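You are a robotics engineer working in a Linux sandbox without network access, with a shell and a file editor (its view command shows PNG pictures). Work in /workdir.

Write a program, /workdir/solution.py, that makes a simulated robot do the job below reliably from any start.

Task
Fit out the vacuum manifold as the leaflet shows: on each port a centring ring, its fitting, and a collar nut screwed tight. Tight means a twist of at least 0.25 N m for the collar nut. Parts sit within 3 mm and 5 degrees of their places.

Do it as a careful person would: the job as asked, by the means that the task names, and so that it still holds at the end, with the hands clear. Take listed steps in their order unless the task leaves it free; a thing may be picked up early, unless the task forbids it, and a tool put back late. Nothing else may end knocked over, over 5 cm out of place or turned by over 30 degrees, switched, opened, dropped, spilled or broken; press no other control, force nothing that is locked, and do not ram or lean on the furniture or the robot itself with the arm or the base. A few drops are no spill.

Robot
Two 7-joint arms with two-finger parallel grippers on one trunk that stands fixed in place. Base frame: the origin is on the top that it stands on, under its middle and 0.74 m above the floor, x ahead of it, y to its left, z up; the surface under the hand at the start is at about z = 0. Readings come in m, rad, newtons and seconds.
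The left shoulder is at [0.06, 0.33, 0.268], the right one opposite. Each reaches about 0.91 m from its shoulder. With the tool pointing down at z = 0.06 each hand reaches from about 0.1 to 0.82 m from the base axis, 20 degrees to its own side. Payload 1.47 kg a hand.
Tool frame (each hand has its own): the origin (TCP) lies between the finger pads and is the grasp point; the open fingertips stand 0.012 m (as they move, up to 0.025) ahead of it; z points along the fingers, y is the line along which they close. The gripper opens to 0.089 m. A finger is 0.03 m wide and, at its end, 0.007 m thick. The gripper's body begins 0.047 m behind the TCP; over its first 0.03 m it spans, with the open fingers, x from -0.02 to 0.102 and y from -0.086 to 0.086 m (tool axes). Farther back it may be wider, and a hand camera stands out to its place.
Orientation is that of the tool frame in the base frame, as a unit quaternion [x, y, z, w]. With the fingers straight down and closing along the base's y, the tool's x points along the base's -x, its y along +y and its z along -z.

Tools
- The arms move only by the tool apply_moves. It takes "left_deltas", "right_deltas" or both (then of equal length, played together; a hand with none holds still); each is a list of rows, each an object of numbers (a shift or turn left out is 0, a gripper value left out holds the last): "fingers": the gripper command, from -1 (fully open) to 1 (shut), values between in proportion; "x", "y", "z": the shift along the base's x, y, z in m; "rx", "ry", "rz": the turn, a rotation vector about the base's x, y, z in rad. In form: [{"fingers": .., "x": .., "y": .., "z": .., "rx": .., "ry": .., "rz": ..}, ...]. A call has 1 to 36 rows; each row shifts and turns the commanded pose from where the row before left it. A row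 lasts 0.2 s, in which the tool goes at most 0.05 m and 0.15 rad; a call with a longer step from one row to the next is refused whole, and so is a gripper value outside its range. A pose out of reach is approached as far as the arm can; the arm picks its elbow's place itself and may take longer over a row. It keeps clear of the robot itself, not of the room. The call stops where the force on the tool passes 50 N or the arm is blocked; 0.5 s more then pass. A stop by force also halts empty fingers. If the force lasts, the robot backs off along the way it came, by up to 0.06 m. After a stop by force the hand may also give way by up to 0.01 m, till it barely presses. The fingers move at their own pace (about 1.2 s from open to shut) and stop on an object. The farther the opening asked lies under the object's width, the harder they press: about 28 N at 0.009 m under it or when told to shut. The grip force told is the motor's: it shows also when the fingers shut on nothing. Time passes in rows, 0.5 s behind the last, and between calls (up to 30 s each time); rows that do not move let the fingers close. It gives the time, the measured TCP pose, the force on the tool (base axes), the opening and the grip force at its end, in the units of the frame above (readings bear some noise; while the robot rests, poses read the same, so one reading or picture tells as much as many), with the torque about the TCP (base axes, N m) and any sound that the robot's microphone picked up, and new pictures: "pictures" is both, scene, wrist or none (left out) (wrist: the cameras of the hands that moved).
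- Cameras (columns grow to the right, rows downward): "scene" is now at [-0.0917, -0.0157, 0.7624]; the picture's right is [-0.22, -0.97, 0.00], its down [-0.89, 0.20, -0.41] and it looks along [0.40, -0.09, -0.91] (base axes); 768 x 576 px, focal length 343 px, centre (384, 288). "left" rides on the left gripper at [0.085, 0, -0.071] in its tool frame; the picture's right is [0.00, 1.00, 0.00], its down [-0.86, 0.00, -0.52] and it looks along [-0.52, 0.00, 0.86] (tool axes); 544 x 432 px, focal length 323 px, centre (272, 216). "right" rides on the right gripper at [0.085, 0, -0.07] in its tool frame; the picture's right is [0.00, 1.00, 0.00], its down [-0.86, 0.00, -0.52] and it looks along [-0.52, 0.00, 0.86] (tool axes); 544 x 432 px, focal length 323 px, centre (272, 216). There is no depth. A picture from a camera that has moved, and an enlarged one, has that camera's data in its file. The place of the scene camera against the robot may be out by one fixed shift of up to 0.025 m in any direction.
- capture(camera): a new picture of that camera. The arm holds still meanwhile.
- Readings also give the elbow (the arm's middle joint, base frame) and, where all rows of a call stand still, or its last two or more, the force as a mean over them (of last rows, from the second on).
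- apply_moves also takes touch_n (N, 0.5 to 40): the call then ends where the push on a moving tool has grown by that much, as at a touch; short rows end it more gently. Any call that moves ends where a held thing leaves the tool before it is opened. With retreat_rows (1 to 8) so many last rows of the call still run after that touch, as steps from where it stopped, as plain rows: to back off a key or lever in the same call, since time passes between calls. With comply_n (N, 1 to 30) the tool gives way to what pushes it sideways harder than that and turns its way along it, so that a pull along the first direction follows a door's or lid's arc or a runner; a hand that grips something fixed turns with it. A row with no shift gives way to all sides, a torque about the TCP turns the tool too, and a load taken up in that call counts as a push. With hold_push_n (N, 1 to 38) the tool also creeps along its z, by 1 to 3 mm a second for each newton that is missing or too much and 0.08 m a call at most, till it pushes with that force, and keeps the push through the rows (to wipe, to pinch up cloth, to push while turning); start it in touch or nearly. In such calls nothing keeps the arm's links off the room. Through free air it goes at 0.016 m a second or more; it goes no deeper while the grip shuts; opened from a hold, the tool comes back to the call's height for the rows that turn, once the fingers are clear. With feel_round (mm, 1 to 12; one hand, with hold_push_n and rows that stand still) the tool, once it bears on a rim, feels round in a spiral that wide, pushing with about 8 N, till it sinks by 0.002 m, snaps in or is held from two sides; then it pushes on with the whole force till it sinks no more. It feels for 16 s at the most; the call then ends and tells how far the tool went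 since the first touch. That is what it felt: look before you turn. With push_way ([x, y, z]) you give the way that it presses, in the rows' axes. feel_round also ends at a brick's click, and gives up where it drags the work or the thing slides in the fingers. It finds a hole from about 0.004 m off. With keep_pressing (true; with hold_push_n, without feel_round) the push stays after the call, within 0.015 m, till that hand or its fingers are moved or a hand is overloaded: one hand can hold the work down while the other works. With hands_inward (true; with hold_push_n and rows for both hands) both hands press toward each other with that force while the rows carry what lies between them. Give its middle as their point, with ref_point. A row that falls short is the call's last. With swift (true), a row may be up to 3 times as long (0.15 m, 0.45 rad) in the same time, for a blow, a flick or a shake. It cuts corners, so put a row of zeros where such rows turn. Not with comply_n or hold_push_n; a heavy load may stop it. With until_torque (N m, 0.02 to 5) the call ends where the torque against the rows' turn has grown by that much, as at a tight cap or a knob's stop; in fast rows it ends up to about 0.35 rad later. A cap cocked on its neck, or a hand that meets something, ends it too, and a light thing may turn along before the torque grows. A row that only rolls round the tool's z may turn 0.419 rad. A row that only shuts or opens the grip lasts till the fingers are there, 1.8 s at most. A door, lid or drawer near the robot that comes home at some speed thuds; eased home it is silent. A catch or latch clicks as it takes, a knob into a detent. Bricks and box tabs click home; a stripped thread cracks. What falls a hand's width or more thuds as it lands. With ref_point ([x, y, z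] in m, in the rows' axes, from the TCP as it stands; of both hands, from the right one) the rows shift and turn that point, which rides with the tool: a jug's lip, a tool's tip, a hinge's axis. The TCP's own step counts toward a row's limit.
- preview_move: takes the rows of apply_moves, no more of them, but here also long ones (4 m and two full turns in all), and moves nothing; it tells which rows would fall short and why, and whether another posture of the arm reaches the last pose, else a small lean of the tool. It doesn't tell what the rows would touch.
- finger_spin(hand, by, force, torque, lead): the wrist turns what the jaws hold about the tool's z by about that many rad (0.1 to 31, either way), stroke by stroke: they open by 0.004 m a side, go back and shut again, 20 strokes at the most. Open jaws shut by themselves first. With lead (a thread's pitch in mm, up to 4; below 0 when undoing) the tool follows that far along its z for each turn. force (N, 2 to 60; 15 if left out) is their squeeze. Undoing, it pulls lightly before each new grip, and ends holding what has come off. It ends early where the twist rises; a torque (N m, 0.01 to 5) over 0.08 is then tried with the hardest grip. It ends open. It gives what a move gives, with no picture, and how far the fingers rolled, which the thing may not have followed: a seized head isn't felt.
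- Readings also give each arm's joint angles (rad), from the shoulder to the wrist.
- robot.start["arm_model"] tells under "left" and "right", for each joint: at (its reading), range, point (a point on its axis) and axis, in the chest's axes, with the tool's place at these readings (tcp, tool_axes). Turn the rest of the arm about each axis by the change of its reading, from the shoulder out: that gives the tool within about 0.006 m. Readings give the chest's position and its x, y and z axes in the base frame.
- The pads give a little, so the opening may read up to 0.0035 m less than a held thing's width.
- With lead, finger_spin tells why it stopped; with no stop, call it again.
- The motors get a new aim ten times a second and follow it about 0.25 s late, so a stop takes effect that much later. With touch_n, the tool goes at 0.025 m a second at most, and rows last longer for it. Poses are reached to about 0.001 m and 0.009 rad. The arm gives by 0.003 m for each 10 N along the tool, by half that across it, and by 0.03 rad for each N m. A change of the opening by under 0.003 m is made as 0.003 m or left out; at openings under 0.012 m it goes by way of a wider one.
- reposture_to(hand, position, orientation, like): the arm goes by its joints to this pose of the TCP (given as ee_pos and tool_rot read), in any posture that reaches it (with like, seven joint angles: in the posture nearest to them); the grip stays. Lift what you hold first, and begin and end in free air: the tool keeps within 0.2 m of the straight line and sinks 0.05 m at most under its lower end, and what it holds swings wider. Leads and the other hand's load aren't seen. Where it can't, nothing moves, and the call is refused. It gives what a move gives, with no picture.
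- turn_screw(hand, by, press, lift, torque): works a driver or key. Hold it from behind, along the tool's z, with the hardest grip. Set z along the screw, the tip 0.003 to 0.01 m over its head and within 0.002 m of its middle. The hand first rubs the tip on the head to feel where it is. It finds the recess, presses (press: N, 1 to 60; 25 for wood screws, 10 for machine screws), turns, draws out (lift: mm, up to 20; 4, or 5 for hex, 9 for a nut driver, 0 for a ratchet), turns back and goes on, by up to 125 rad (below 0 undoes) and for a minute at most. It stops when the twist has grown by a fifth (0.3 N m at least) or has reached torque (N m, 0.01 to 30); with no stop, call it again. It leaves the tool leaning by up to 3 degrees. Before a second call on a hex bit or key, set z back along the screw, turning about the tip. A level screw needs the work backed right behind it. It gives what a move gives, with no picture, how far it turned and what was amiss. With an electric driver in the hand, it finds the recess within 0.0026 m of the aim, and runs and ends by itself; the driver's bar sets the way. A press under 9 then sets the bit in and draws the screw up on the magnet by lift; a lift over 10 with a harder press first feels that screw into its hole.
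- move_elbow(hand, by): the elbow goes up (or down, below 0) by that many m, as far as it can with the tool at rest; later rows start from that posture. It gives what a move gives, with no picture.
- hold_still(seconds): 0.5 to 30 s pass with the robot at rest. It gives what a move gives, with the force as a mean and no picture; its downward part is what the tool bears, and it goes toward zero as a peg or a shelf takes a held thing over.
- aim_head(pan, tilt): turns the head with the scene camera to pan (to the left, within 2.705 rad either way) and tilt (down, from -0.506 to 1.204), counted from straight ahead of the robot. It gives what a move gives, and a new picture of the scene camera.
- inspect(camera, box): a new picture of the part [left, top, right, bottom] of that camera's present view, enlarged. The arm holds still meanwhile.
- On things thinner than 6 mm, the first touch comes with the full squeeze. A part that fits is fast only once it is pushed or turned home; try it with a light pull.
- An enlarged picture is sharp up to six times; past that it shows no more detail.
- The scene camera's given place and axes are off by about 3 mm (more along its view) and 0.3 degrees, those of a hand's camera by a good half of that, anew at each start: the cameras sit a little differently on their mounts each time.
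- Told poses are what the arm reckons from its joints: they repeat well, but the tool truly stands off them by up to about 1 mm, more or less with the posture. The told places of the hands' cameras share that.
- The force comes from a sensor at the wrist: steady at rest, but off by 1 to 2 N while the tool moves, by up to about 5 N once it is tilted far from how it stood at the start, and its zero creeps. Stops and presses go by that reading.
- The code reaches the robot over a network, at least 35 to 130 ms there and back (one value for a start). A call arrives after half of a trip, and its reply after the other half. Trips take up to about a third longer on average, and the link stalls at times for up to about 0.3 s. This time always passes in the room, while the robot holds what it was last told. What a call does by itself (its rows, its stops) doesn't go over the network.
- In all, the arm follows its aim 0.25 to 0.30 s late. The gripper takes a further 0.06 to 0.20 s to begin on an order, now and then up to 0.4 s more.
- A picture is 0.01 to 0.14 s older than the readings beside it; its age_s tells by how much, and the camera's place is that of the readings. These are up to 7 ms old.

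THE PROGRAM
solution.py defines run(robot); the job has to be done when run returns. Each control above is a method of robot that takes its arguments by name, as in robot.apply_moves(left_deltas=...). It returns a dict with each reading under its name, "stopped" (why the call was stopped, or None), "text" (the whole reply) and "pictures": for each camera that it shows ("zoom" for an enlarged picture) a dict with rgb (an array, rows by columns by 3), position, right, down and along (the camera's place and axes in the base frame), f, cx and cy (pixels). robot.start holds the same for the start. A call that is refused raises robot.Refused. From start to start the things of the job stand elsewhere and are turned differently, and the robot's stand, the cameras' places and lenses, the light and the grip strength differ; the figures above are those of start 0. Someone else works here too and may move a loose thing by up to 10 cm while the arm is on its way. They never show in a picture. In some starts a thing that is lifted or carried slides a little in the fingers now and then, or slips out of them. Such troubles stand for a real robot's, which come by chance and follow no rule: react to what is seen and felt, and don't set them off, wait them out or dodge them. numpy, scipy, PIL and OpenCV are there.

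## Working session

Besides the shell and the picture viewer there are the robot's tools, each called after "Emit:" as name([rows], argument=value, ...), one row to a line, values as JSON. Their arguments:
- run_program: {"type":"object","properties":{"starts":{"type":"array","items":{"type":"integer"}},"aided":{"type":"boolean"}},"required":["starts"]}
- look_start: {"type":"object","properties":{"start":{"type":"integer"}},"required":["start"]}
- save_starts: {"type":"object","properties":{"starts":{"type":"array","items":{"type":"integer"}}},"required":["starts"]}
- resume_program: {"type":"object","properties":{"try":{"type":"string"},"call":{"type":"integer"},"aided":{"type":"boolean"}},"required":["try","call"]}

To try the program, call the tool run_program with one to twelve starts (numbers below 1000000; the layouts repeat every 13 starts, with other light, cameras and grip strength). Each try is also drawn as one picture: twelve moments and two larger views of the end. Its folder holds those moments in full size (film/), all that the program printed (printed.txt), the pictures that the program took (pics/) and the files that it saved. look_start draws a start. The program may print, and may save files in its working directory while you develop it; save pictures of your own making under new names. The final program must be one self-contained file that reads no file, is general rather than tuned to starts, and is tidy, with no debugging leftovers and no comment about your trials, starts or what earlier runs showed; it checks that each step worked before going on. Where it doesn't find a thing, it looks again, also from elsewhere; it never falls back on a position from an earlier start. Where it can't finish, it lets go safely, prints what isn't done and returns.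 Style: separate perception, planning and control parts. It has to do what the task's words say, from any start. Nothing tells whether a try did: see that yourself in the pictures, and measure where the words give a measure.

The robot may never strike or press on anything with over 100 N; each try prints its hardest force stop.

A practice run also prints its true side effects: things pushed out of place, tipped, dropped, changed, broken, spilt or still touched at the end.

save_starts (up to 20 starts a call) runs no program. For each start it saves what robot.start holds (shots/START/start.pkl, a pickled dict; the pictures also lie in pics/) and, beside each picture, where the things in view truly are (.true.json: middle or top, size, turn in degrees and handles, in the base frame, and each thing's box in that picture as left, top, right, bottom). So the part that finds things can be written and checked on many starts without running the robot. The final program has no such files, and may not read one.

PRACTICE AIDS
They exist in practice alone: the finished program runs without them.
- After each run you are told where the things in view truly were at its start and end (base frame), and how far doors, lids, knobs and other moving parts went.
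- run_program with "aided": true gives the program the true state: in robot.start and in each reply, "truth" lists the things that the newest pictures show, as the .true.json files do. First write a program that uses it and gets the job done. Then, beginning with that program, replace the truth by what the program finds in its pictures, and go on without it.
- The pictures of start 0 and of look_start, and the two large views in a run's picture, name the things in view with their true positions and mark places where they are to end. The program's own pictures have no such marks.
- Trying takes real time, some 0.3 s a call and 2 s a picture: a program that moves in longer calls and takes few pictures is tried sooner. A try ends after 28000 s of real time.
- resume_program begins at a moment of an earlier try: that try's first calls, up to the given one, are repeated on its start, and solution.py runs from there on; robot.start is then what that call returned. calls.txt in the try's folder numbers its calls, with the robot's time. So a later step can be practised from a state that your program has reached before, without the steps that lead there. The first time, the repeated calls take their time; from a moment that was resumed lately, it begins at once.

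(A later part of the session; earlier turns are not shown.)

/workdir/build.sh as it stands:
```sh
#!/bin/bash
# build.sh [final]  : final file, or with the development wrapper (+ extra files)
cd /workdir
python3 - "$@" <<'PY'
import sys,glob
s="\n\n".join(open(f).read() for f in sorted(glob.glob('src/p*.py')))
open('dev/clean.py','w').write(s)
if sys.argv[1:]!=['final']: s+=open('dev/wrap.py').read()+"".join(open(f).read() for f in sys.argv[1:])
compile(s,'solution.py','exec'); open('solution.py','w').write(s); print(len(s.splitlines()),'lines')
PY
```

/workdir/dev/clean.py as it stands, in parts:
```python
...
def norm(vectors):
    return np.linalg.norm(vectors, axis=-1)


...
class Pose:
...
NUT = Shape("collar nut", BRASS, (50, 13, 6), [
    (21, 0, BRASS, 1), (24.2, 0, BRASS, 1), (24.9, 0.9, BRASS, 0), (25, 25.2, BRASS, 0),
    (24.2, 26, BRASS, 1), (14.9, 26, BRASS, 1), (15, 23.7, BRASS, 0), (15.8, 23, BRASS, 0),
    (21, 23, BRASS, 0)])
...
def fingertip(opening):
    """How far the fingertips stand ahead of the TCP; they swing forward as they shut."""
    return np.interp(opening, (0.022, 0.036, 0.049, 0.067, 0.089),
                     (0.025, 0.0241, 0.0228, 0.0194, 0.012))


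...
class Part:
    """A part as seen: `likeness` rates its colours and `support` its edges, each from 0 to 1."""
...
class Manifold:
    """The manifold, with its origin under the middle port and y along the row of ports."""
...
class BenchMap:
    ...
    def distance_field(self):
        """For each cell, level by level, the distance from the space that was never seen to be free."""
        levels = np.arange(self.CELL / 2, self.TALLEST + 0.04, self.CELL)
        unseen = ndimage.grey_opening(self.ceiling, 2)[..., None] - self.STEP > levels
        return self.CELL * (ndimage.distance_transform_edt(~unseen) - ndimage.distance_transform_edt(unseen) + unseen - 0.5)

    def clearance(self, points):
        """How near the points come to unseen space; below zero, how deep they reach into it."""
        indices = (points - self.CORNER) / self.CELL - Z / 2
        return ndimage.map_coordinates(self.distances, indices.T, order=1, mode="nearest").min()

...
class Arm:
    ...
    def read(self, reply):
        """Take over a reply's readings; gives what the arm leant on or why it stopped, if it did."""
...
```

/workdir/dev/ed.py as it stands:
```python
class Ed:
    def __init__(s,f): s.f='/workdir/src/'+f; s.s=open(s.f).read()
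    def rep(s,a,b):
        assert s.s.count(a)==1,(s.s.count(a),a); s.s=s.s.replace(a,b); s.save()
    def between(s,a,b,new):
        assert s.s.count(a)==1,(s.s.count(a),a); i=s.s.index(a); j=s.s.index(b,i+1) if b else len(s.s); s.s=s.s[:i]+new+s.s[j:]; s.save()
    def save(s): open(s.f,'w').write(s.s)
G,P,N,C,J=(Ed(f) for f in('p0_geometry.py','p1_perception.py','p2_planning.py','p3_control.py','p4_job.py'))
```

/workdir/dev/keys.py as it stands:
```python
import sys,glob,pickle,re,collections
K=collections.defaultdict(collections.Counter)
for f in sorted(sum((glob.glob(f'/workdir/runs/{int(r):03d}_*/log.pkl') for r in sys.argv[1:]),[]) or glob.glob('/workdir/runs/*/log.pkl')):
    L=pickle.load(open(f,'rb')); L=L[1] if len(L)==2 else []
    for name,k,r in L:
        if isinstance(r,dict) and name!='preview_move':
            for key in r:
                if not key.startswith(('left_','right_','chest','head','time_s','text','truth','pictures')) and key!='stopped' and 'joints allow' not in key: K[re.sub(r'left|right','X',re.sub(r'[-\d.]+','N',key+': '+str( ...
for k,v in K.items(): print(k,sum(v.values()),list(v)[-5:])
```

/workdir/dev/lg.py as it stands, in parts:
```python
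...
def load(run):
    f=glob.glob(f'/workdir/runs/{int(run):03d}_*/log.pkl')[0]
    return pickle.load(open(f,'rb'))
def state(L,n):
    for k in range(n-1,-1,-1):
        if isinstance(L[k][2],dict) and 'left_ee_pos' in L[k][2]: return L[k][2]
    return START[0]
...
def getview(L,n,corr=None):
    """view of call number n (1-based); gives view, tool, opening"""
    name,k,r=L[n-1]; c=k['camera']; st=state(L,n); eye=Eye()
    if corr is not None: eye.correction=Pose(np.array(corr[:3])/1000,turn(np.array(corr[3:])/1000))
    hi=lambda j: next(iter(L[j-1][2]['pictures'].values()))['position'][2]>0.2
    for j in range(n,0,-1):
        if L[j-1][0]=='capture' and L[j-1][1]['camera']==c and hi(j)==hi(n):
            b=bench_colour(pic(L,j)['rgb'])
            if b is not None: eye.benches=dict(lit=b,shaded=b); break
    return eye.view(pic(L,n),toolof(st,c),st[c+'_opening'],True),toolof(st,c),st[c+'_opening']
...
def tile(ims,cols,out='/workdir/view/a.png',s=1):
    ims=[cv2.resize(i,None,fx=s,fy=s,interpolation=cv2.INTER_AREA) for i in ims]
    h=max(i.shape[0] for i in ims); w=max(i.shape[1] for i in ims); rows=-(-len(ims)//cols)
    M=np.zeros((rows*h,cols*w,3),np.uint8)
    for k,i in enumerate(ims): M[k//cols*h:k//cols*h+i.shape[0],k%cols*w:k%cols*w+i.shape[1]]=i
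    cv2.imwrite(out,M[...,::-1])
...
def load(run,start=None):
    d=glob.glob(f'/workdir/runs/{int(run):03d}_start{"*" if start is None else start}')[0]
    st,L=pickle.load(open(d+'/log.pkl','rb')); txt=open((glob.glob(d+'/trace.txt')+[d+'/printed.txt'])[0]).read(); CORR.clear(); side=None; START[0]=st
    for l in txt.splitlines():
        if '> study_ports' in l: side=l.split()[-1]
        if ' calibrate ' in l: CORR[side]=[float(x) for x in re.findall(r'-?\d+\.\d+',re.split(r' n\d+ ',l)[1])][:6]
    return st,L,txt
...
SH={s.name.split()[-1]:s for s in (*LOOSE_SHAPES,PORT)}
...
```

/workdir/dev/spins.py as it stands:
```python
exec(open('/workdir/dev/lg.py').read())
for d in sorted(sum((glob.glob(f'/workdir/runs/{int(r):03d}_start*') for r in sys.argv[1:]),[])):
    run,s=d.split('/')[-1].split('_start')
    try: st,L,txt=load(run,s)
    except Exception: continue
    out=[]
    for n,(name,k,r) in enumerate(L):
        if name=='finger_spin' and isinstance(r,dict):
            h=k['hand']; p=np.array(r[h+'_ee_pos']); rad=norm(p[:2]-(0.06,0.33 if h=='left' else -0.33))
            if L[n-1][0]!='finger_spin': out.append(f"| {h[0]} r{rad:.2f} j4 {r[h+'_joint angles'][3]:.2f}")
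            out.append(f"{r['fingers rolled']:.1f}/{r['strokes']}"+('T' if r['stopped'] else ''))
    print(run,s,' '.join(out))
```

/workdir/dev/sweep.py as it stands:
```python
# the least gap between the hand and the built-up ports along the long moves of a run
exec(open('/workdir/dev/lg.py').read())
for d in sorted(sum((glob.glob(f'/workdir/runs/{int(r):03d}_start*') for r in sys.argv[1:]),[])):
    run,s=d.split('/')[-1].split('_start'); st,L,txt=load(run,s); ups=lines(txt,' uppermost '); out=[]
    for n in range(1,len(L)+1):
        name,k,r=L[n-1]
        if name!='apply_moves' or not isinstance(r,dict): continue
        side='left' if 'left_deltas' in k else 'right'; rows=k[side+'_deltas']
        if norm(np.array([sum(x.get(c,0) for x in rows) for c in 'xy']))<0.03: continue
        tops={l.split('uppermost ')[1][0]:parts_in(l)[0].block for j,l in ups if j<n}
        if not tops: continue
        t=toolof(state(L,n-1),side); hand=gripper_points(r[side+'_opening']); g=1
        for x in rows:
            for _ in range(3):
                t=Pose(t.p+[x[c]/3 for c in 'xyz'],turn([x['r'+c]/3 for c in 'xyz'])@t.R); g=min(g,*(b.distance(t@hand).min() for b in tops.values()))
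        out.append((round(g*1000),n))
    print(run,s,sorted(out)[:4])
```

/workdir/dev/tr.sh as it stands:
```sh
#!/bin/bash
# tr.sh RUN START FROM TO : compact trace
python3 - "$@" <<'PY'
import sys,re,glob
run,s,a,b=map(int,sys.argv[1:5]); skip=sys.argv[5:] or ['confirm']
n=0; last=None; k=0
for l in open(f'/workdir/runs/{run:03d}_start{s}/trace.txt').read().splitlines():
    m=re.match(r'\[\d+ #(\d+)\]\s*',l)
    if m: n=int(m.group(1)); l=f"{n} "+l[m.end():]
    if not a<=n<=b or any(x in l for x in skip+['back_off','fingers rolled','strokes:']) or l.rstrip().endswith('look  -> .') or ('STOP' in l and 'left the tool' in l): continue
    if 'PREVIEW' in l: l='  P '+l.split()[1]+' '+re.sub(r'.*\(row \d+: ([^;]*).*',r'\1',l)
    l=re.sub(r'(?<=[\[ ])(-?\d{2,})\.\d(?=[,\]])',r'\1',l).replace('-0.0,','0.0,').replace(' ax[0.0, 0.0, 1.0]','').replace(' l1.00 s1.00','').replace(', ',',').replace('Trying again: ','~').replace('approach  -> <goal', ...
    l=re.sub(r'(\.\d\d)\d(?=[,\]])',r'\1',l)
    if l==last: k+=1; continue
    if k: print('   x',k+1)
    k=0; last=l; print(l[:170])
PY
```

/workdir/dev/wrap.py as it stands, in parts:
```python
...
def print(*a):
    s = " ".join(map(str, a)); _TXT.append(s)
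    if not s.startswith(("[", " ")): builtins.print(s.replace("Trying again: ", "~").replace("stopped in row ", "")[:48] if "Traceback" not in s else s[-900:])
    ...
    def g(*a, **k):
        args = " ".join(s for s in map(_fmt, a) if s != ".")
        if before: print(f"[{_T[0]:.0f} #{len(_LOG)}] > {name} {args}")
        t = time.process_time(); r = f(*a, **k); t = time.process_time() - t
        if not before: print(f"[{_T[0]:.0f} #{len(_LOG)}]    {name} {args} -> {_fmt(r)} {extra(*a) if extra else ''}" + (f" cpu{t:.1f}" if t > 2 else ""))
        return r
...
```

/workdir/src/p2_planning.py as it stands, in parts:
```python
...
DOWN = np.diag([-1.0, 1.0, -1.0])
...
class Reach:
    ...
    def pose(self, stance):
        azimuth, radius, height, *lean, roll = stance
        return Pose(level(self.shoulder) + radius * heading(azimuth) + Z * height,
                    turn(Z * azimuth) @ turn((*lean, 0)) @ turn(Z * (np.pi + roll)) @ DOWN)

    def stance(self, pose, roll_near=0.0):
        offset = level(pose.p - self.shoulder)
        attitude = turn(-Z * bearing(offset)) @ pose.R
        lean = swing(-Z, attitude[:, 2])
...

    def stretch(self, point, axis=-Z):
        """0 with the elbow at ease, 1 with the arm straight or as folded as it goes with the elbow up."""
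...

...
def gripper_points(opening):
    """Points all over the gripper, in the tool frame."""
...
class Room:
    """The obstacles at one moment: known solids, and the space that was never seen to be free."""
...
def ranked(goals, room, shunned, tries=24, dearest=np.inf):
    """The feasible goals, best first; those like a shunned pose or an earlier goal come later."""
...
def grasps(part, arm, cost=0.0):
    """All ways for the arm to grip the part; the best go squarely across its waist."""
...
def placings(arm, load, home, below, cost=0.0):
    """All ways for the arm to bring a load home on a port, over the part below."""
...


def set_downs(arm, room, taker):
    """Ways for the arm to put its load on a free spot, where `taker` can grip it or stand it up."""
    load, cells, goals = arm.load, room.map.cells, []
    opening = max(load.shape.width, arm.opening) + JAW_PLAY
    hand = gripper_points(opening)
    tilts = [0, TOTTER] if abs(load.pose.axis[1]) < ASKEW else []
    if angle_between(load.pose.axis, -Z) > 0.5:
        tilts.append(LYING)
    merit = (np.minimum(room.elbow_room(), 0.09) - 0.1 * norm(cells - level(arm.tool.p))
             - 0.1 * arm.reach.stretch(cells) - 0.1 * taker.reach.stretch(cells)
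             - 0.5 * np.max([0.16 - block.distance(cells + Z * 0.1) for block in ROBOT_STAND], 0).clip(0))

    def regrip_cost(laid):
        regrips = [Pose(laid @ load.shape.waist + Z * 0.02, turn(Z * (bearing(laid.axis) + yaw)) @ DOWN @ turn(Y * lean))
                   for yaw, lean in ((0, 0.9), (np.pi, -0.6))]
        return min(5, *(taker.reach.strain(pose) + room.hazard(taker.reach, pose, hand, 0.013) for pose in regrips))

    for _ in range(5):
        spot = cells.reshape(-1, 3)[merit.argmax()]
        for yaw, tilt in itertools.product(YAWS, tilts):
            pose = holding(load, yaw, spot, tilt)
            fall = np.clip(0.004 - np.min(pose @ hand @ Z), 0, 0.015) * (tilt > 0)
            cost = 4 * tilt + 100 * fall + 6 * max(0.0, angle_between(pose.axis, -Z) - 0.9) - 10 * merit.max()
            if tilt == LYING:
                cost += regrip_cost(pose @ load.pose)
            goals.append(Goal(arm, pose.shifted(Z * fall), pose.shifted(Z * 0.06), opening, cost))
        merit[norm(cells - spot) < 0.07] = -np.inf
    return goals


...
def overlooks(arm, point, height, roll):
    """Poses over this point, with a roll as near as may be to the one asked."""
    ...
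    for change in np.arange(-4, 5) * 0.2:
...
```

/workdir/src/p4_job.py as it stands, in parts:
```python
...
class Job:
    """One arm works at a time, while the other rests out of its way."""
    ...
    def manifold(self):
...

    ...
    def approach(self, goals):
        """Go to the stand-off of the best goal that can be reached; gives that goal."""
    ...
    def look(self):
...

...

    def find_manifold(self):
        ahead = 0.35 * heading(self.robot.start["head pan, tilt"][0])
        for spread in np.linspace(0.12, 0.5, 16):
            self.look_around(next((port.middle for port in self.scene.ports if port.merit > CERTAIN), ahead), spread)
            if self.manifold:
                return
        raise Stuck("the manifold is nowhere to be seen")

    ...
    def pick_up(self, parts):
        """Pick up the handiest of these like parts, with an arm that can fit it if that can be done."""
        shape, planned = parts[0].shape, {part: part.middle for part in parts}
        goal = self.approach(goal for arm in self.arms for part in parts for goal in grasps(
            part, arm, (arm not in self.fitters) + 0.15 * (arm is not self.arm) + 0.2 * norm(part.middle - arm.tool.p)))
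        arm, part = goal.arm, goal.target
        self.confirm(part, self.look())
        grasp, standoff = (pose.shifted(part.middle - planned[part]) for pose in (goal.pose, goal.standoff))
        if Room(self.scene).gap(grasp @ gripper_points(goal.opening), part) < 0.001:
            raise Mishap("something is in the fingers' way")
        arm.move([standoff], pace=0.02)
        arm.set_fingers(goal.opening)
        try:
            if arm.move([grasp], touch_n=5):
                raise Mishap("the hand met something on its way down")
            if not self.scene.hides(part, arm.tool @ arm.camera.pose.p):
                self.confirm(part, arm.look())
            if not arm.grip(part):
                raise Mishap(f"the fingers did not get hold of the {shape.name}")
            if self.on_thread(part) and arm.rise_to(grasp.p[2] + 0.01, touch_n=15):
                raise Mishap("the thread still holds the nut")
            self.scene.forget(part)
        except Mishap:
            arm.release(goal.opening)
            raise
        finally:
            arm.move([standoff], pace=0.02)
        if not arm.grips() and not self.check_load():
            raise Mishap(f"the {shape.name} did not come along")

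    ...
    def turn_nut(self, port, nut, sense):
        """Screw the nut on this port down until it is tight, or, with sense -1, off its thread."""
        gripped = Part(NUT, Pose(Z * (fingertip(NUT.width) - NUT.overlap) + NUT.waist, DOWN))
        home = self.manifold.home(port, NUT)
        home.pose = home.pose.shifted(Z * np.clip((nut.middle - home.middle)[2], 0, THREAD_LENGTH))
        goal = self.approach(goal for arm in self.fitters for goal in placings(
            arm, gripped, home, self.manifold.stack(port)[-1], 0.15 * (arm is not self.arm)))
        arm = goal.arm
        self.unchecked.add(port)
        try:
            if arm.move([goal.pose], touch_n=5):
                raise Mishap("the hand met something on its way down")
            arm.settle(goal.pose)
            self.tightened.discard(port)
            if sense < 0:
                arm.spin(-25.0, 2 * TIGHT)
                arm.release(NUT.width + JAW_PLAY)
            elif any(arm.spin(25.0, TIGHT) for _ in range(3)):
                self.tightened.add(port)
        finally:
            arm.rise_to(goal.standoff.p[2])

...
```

```bash
cd /workdir && cat > /tmp/e.py <<'E'
exec(open('/workdir/dev/ed.py').read())
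N.rep("""def set_downs(arm, room, taker):""",'''def turnings(arm, nut, below, cost):
    """All ways for the arm to get its fingers round a nut on a port; a cramped arm turns it poorly."""
    gripped = Part(NUT, Pose(Z * (fingertip(NUT.width) - NUT.overlap) + NUT.waist, DOWN))
    return placings(arm, gripped, nut, below, cost + arm.reach.stretch(nut.middle) ** 2)


def set_downs(arm, room, taker):''')
J.rep("""        gripped = Part(NUT, Pose(Z * (fingertip(NUT.width) - NUT.overlap) + NUT.waist, DOWN))
""","")
J.rep("""for goal in placings(
            arm, gripped, home, self.manifold""","""for goal in turnings(
            arm, home, self.manifold""")
E
python3 /tmp/e.py && python3 - <<'E'
exec(open('/workdir/dev/lg.py').read())
ims=[]
for n in ('205_left','209_left','213_left','216_left'):
    im=cv2.imread(f'/workdir/runs/031_start104/pics/{n}.png')[...,::-1].copy(); im=(255*(im/255.)**.7).astype(np.uint8)
    j=json.load(open(f'/workdir/runs/031_start104/pics/{n}.json')); cv2.putText(im,n+str(np.round(j['position'],3)),(2,18),0,0.6,(255,255,0)); ims.append(im)
tile(ims,2,s=0.8)
E
sed -n 166,186p runs/031_start104/calls.txt | awk '{printf "%s:%s:%s  ",$1,$2,substr($4,1,7)}'
```

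```text
166:247.4:apply_m  167:247.5:inspect  168:255.3:preview  169:260.1:apply_m  170:261.2:move_el  171:262.1:preview  172:266.9:apply_m  173:278.4:apply_m  174:278.4:capture  175:280.1:apply_m  176:282.1:apply_m  177:283.3:apply_m  178:283.4:capture  179:289.4:preview  180:297.0:apply_m  181:297.1:capture  182:298.7:apply_m  183:301.3:apply_m  184:301.4:capture  185:302.9:apply_m  186:303.9:hold_st  
```

View /workdir/view/a.png

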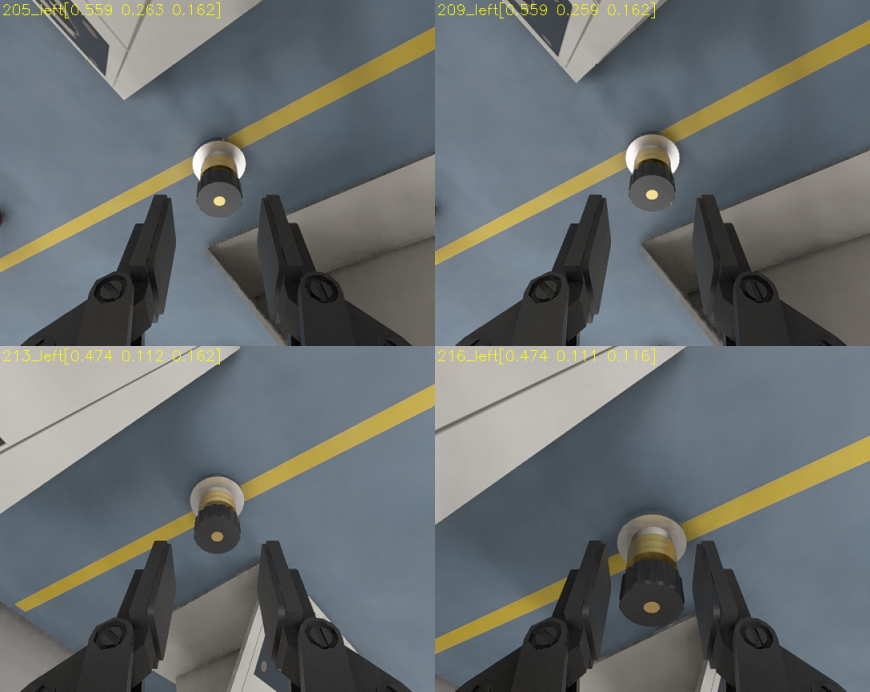

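```bash
cd /workdir && cat > dev/h5.py <<'E'


_SNAP = []
_pick = Job.pick_up
def _snap(job, parts):
    _SNAP.append((len(_LOG), job.scene.map.ceiling.astype(np.float16), [(p.shape.name, p.pose.p, p.pose.R, p in parts) for p in job.scene.loose],
                  (job.manifold.pose.p, job.manifold.pose.R, [[s.name for s in st] for st in job.manifold.stacks])))
    pickle.dump(_SNAP, open("snap.pkl", "wb"))
    return _pick(job, parts)
Job.pick_up = _snap
E
bash build.sh dev/h5.py
```

```text
1914 lines
```

Emit:
run_program(starts=[104,110], aided=true)

```text
start 104: the program ran to its end; ended at 760 s after 286 calls; force stops 0; side effects: none; picture: runs/032_start104/film.png
truly, at the start (base frame, m): centring ring middle [0.143, -0.063, 0.007], turned -12.0 degrees; vent plug middle [0.516, 0.184, 0.024], turned 163.0 degrees; centring ring middle [0.189, 0.172, 0.007], turned 82.0 degrees; vacuum sensor middle [0.384, -0.065, 0.026], turned -140.0 degrees; centring ring middle [0.261, 0.108, 0.007], turned 3.0 degrees; hose nozzle middle [0.129, 0.017, 0.024], turned -1.0 degrees; collar nut middle [0.322, -0.283, 0.013], turned -104.0 degrees; collar nut middle [0.155, -0.183, 0.013], turned 109.0 degrees; collar nut middle [0.374, -0.162, 0.013], turned 107.0 degrees; stirrer gland middle [0.262, -0.469, 0.077], turned -90.0 degrees; leaflet middle [0.558, -0.095, 0.133], turned -90.0 degrees; paddle stirrer middle [0.475, -0.565, 0.09], turned -90.0 degrees; stem thermometer middle [0.2, -0.469, 0.049], turned -90.0 degrees; gland cap middle [0.3, -0.58, 0.007], turned -90.0 degrees; scrap tray middle [0.29, 0.287, 0.018], turned -90.0 degrees
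truly, at the end (base frame, m): vent plug middle [0.26, -0.018, 0.106], turned 122.0 degrees; vacuum sensor middle [0.26, -0.108, 0.108], turned -150.0 degrees; hose nozzle middle [0.26, -0.198, 0.106], turned 10.0 degrees; collar nut middle [0.26, -0.018, 0.08], turned -154.0 degrees; collar nut middle [0.26, -0.198, 0.08], turned -146.0 degrees; collar nut middle [0.26, -0.108, 0.08], turned 97.0 degrees; hand nut middle [0.26, 0.518, 0.084], turned -90.0 degrees; stirrer gland middle [0.262, -0.469, 0.077], turned -90.0 degrees; stem thermometer middle [0.2, -0.469, 0.049], turned -90.0 degrees; pump cover middle [0.26, 0.472, 0.077], turned -90.0 degrees; hand nut middle [0.26, 0.426, 0.084], turned -90.0 degrees; bearing plate middle [0.26, 0.472, 0.061], turned -90.0 degrees; wear plate middle [0.26, 0.472, 0.052], turned -90.0 degrees; thermometer pocket middle [0.138, -0.469, 0.05], turned -90.0 degrees; glass kettle middle [0.303, -0.725, 0.07], turned -90.0 degrees; gland cap middle [0.3, -0.58, 0.007], turned -90.0 degrees
~the hand met something on its way down.
The manifold is fitted out.
sim 759.8 real 760 cpu 78 calls 286 pics 62

start 110: the program ran to its end; ended at 762 s after 285 calls; force stops 0; side effects: none; picture: runs/032_start110/film.png
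truly, at the start (base frame, m): centring ring middle [0.06, -0.08, 0.007], turned 71.0 degrees; vent plug middle [0.35, 0.132, 0.024], turned -2.0 degrees; centring ring middle [0.265, 0.029, 0.007], turned -91.0 degrees; vacuum sensor middle [0.313, -0.046, 0.026], turned 47.0 degrees; centring ring middle [0.095, 0.119, 0.007], turned -166.0 degrees; hose nozzle middle [0.079, -0.157, 0.024], turned -97.0 degrees; collar nut middle [0.326, -0.343, 0.013], turned 173.0 degrees; collar nut middle [0.362, -0.182, 0.013], turned -43.0 degrees; leaflet middle [0.535, -0.194, 0.133], turned -93.0 degrees; paddle stirrer middle [0.425, -0.615, 0.09], turned -90.0 degrees; scrap tray middle [0.24, 0.237, 0.018], turned -90.0 degrees; leaflet middle [0.489, 0.422, 0.133], turned -90.0 degrees
truly, at the end (base frame, m): centring ring middle [0.21, -0.248, 0.079], turned -169.0 degrees; vent plug middle [0.21, -0.068, 0.106], turned -2.0 degrees; vacuum sensor middle [0.21, -0.158, 0.108], turned 46.0 degrees; hose nozzle middle [0.21, -0.248, 0.106], turned -146.0 degrees; collar nut middle [0.21, -0.068, 0.08], turned -105.0 degrees; collar nut middle [0.21, -0.248, 0.08], turned -168.0 degrees; collar nut middle [0.21, -0.158, 0.08], turned -103.0 degrees; stirrer gland middle [0.212, -0.519, 0.077], turned -90.0 degrees; hand nut middle [0.21, 0.468, 0.084], turned -90.0 degrees; stem thermometer middle [0.15, -0.519, 0.049], turned -90.0 degrees; pump cover middle [0.21, 0.422, 0.077], turned -90.0 degrees; bearing plate middle [0.21, 0.422, 0.061], turned -90.0 degrees; thermometer pocket middle [0.088, -0.519, 0.05], turned -90.0 degrees; hand nut middle [0.21, 0.376, 0.084], turned -90.0 degrees; paddle stirrer middle [0.425, -0.615, 0.09], turned -90.0 degrees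; gland cap middle [0.25, -0.63, 0.007], turned -90.0 degrees
The manifold is fitted out.
sim 762.3 real 758 cpu 69 calls 285 pics 63
```

```bash
cd /workdir && python3 dev/spins.py 32; python3 dev/sweep.py 32; python3 dev/keys.py 32 | grep -i "lean\|heard"; bash dev/tr.sh 32 104 0 400 | grep -B7 -A6 "~the hand met"; cat > /tmp/a.py <<'E'
exec(open('/workdir/dev/lg.py').read())
snaps=pickle.load(open('/workdir/runs/032_start104/snap.pkl','rb'))
for n,c,parts,m in snaps:
    if any(p[0]=='vent plug' and p[3] for p in parts):
        print('call',n)
        print('   y:',' '.join(f'{j-120:2d}' for j in range(154,122,-1)))
        for i in range(94,74,-1): print(f'x{i-30:3d} ',' '.join(f'{int(round(float(v)*100)):2d}' if v else ' .' for v in c[i,154:122:-1]))
E
python3 /tmp/a.py
```

```text
032 104 | l r0.40 j4 2.48 18.5/7 0.8/2T | l r0.48 j4 2.15 17.8/7 0.8/2T | l r0.56 j4 1.80 18.3/7 0.8/2T
032 110 | r r0.30 j4 2.78 19.0/7 0.4/2T | r r0.23 j4 3.02 19.5/8T | l r0.60 j4 1.64 18.2/7 0.7/2T
032 104 [(16, 184), (24, 174), (27, 209), (28, 166)]
032 110 [(18, 149), (23, 182), (26, 263), (28, 140)]
112 find_held <pose [259,-197,152]> <ring [-0.2,0.0,27] ax[-0.00,0.0,-1.0]> 0.0328 -> <ring [0.2,0.2,27] ax[-0.00,0.0,-1.0] l1.00 s0.99> 
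112 line_up 2 <port [260,-197,60]> -> <port [259,-197,60] l0.97 s0.90> 
114 lower_onto <port [259,-197,60] l0.97 s0.90> -> True tcp[260,-197,101] F[-0.5,0.1,0.2] op0.0328 sq2.1 held<ring [259,-197,73] ax[0.00,0.00,1.0]>
117 uppermost 2 -> <ring [259,-197,71] ax[0.00,0.00,1.0] l0.94 s0.98> home[260,-197]
117 > pick_up [<plug [517,188,0.0] l0.93 s0.95>]
122 go left [517,188,46] st[-0.3,0.48,0.05,0.0,0.0,1.35] c0.26>  cpu5.0
123 look  -> . -ring
~the hand met something on its way down.
127 > pick_up [<plug [515,184,0.0] l0.93 s0.95>]
130 go left [515,184,46] st[-0.31,0.48,0.05,0.0,0.0,-1.79] c0.01>  cpu2.8
136 grip left <plug [515,184,0.0] l0.93 s0.95> -> True tcp[515,184,47] F[0.6,-0.2,0.4] op0.0252 sq27.6 held<plug [515,184,-0.1] ax[-0.00,0.00,1.0]>
137 > put_on 0
139 go left [259,-17,129] st[-1.05,0.4,0.13,0.0,0.0,-1.74] c0.00> 
140 find_held <pose [259,-17,182]> <plug [0.0,0.0,47] ax[-0.00,0.0,-1.0]> 0.0252 -> <plug [0.0,0.4,47] ax[-0.00,0.0,-1.0] l1.00 s0.90> 
call 117
   y: 34 33 32 31 30 29 28 27 26 25 24 23 22 21 20 19 18 17 16 15 14 13 12 11 10  9  8  7  6  5  4  3
x 64   .  .  .  .  2  2  2  2  .  .  .  .  .  .  .  .  .  .  .  6 29 29 29 29 29 29 29 29 29 29 29 29
x 63   2  2  2  2  2  2  2  2  .  .  .  .  .  .  .  .  .  .  .  4 29 29 29 29 29 29 29 29 29 29 29 29
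x 62   4  4  4  4  4  4  4  4  .  .  .  .  .  .  .  .  .  .  .  2 29 29 29 29 29 29 29 29 29 29 29 29
x 61   6  4  4  4  4  4  4  4  .  .  .  .  .  .  .  .  .  .  .  .  8 29 29 29 29 29 29 29 29 29 29 29
x 60  29  6  6  4  4  4  6  6  .  .  .  .  .  .  .  .  .  .  .  .  6 29 29 29 29 29 29 29 29 29 29 29
x 59  29 29  8  6  6  6  6  6  .  .  .  .  .  .  .  .  .  .  .  .  4 29 29 29 29 29 29 29 29 29 29 29
x 58  29 29 29  8  8  6  6  6  .  .  .  .  .  .  .  .  .  .  .  .  4 12 29 29 29 29 29 29 29 29 29 29
x 57  29 29 29 29 10  8  8  8  .  .  .  .  .  .  .  .  .  .  .  .  2 10 29 29 29 29 29 29 29 29 29 29
x 56  29 29 29 29 29 10 10  8  .  .  .  .  .  .  .  .  .  .  .  .  . 10 29 29 29 29 29 29 29 29 29 29
x 55  29 29 29 29 29 29 12 10  .  .  .  .  .  .  .  .  .  .  .  .  .  8 29 29 29 29 29 29 29 29 29 29
x 54  29 29 29 29 29 29 29 12  .  .  .  .  .  .  .  .  .  .  .  .  .  6 14 29 29 29 29 29 29 29 29 29
x 53  29 29 29 29 29 29 29 29  .  .  .  .  .  .  .  .  .  .  .  .  .  4 12 29 29 29 29 29 29 29 29 29
x 52  29 29 29 29 29 29 29 29  .  .  .  .  .  .  .  .  .  .  .  .  .  2 10 18 29 29 29 29 29 29 29 29
x 51  29 29 29 29 29 29 29 29  .  .  .  .  .  .  .  .  .  .  .  .  .  2  8 18 29 29 29 29 29 29 29 29
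x 50  29 29 29 29 29 29 29 29  .  .  .  .  .  .  .  .  .  .  .  .  .  .  8 12 29 29 29 29 29 29 29 29
x 49  29 29 29 29 29 29 29 29  .  .  .  .  .  .  .  .  .  .  .  .  .  .  6 10 12 29 29 29 29 29 29 29
x 48  29 29 29 29 29 29 29 29  .  .  .  .  .  .  .  .  .  .  .  .  .  .  4  8 10 29 29 29 29 29 29 29
x 47  29 29 29 29 29 29 29 29  .  .  .  .  .  .  .  .  .  .  .  .  .  .  2  4  6 12 29 29 29 29 29 29
x 46  29 29 29 29 29 29 29 29  .  .  .  .  .  .  .  .  .  .  .  .  .  .  .  .  .  .  .  .  .  .  .  .
x 45  29 29 29 29 29 29 29 29  .  .  .  .  .  .  .  .  .  .  .  .  .  .  .  .  .  .  .  .  .  .  .  .
call 127
   y: 34 33 32 31 30 29 28 27 26 25 24 23 22 21 20 19 18 17 16 15 14 13 12 11 10  9  8  7  6  5  4  3
x 64   .  .  .  .  2  2  2  2  .  .  .  .  .  .  .  .  .  .  .  .  .  .  . 29 29 29 29 29 29 29 29 29
x 63   2  2  2  2  2  2  2  2  .  .  .  .  .  .  .  .  .  .  .  .  .  .  . 29 29 29 29 29 29 29 29 29
x 62   4  4  4  4  4  4  4  4  .  .  .  .  .  .  .  .  .  .  .  .  .  .  . 29 29 29 29 29 29 29 29 29
x 61   6  4  4  4  4  4  4  4  .  .  .  .  .  .  .  .  .  .  .  .  .  .  . 29 29 29 29 29 29 29 29 29
x 60  29  6  6  4  4  4  6  6  .  .  .  .  .  .  .  .  .  .  .  .  .  .  . 29 29 29 29 29 29 29 29 29
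x 59  29 29  8  6  6  6  6  6  .  .  .  .  .  .  .  .  .  .  .  .  .  .  . 29 29 29 29 29 29 29 29 29
x 58  29 29 29  8  8  6  6  6  .  .  .  .  .  .  .  .  .  .  .  .  .  .  . 29 29 29 29 29 29 29 29 29
x 57  29 29 29 29 10  8  8  8  .  .  .  .  .  .  .  .  .  .  .  .  .  .  . 29 29 29 29 29 29 29 29 29
x 56  29 29 29 29 29 10 10  8  .  .  .  .  .  .  .  .  .  .  .  .  .  .  . 29 29 29 29 29 29 29 29 29
x 55  29 29 29 29 29 29 12 10  .  .  .  .  .  .  .  .  .  .  .  .  .  .  . 29 29 29 29 29 29 29 29 29
x 54  29 29 29 29 29 29 29 12  .  .  .  .  .  .  .  .  .  .  .  .  .  6 14 29 29 29 29 29 29 29 29 29
x 53  29 29 29 29 29 29 29  8  .  .  .  .  .  .  .  .  .  .  .  .  .  4 12 29 29 29 29 29 29 29 29 29
x 52  29 29 29 29 29 29  2  8  .  .  .  .  .  .  .  .  .  .  .  .  .  . 10 18 29 29 29 29 29 29 29 29
x 51  29 29 29 29 29  .  .  6  .  .  .  .  .  .  .  .  .  .  .  .  .  .  . 18 29 29 29 29 29 29 29 29
x 50  29 29 29 29 29  2  .  2  .  .  .  .  .  .  .  .  .  .  .  .  .  .  .  8  8  8 29 29 29 29 29 29
x 49  29 29 29 29  2  .  .  .  .  .  .  .  .  .  .  .  .  .  .  .  .  .  .  6  6  6  6  6 29 29 29 29
x 48  29 29 29  2  .  .  .  .  .  .  .  .  .  .  .  .  .  .  .  .  .  .  .  4  4  6  6  6  6 29 29 29
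x 47  29 29 29  .  .  .  .  .  .  .  .  .  .  .  .  .  .  .  .  .  .  .  .  4  4  4  4  4  4  4  4  4
x 46  29 29 29  .  .  .  .  .  .  .  .  .  .  .  .  .  .  .  .  .  .  .  .  .  .  .  .  .  .  .  .  .
x 45  29 29 29  .  .  .  .  .  .  .  .  .  .  .  .  .  .  .  .  .  .  .  .  .  .  .  .  .  .  .  .  .
```

```bash
cd /workdir && cat > /tmp/e.py <<'E'
exec(open('/workdir/dev/ed.py').read())
J.rep("""    def find_manifold(self):""",'''    def scout(self, goals):
        """If the best goal would take the hand near unseen space, look at the place from above."""
        for goal in ranked(goals, Room(self.scene), self.shunned, tries=1):
            if self.scene.map.clearance(goal.standoff @ gripper_points(goal.opening)) < 0.04:
                with suppress(NoWay):
                    self.approach(overlooks(goal.arm, goal.pose.p, 0.34, 0.0))
                    self.look()

    def find_manifold(self):''')
J.rep("""        goal = self.approach(goal for arm in self.arms for part in parts for goal in grasps(
            part, arm, (arm not in self.fitters) + 0.15 * (arm is not self.arm) + 0.2 * norm(part.middle - arm.tool.p)))
""","""        goals = [goal for arm in self.arms for part in parts for goal in grasps(
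            part, arm, (arm not in self.fitters) + 0.15 * (arm is not self.arm) + 0.2 * norm(part.middle - arm.tool.p))]
        self.scout(goals)
        goal = self.approach(goals)
""")
E
python3 /tmp/e.py && bash build.sh dev/h5.py && cat > dev/snap.py <<'E'
exec(open('/workdir/dev/lg.py').read())
class R0:
    Refused=Exception
def jobs(run,s):
    st,L,txt=load(run,s); R0.start=st
    for n,c,parts,m in pickle.load(open(f'/workdir/runs/{int(run):03d}_start{s}/snap.pkl','rb')):
        job=Job(R0); sc=job.scene; byname={x.name:x for x in SH.values()}
        for a in job.arms: a.read(state(L,n)); a.aim=a.tool
        sc.map.ceiling=c.astype(float); sc.map.distances=sc.map.distance_field()
        sc.loose=[Part(byname[p[0]],Pose(p[1],p[2])) for p in parts]
        sc.manifold=Manifold(Pose(m[0],m[1])); sc.manifold.stacks=[[byname[x] for x in t] for t in m[2]]
        yield n,job,[q for q,p in zip(sc.loose,parts) if p[3]]
if __name__=='__main__':
  for a in sys.argv[1:]:
    for n,job,parts in jobs(*a.split(':')):
        goals=[g for arm in job.arms for p in parts for g in grasps(p,arm)]
        out=[(g.arm.side[0],np.round(g.arm.reach.stance(g.pose)[3:],2).tolist(),round(1000*job.scene.map.clearance(g.standoff@gripper_points(g.opening))),round(1000*job.scene.map.clearance(g.pose@gripper_points(g.opening)))) for g in ranked(goals,Room(job.scene),[],tries=2)]
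        print(a,n,parts[0].shape.name,out)
E
python3 dev/snap.py 32:104 32:110
```

```text
1924 lines
32:104 49 centring ring [('l', [0.0, 0.0, -1.6], 98, 98), ('r', [0.0, 0.0, -1.62], 144, 144)]
32:104 77 centring ring [('r', [0.0, 0.0, -1.67], 48, 48), ('r', [0.0, 0.0, -0.62], 51, 51)]
32:104 99 centring ring [('r', [0.0, 0.0, -1.49], 27, 27), ('r', [0.0, 0.0, 0.08], 26, 26)]
32:104 117 vent plug [('l', [0.0, 0.0, 1.35], 5, 5), ('r', [-0.1, -0.02, 1.77], 8, 8)]
32:104 127 vent plug [('l', [0.0, 0.0, -1.79], 12, 12), ('l', [-0.05, -0.08, 2.58], 16, 16)]
32:104 153 vacuum sensor [('l', [0.0, 0.0, -1.55], 25, 25), ('l', [0.0, 0.0, -2.08], 23, 23)]
32:104 172 hose nozzle [('r', [0.0, 0.0, -1.55], 139, 139), ('r', [0.0, 0.0, -0.85], 139, 139)]
32:104 198 collar nut [('r', [0.0, 0.0, -1.57], 71, 68), ('r', [0.0, 0.0, -0.87], 85, 82)]
32:104 224 collar nut [('l', [0.0, 0.0, -1.27], 23, 23), ('r', [0.0, 0.0, 1.78], 23, 23)]
32:104 251 collar nut [('l', [0.0, 0.0, 0.69], 151, 151), ('l', [0.0, 0.0, -2.28], 110, 110)]
32:110 56 centring ring [('r', [0.0, 0.0, -1.5], 63, 44), ('r', [0.0, 0.0, -1.05], 78, 77)]
32:110 78 centring ring [('r', [0.0, 0.0, -1.5], 63, 44), ('r', [0.0, 0.0, -0.63], 62, 26)]
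32:110 96 centring ring [('l', [0.0, 0.1, -0.0], 95, 95), ('l', [-0.05, 0.09, 0.52], 98, 98)]
32:110 115 vent plug [('r', [0.0, 0.0, -1.53], 31, 31), ('r', [0.0, 0.0, -1.01], 37, 29)]
32:110 137 vacuum sensor [('l', [0.0, 0.0, 1.5], 48, 38), ('r', [0.0, 0.0, -1.54], 40, 40)]
32:110 163 hose nozzle [('l', [0.0, 0.0, 1.18], 123, 123), ('l', [0.0, 0.0, -1.79], 76, 76)]
32:110 188 collar nut [('r', [0.0, 0.0, -0.82], 38, 38), ('r', [0.0, 0.0, 0.93], 28, 28)]
32:110 214 collar nut [('l', [0.0, 0.0, -1.75], 20, 20), ('r', [0.0, 0.0, 2.34], 19, 19)]
32:110 250 collar nut [('r', [0.0, 0.0, -0.68], 69, 68), ('r', [0.0, 0.0, -1.9], 28, 28)]
```

```bash
cd /workdir && sed -i 's/gripper_points(goal.opening)) < 0.04:/gripper_points(goal.opening)) < 0.03:/' src/p4_job.py && bash build.sh dev/h5.py
```

```text
1924 lines
```

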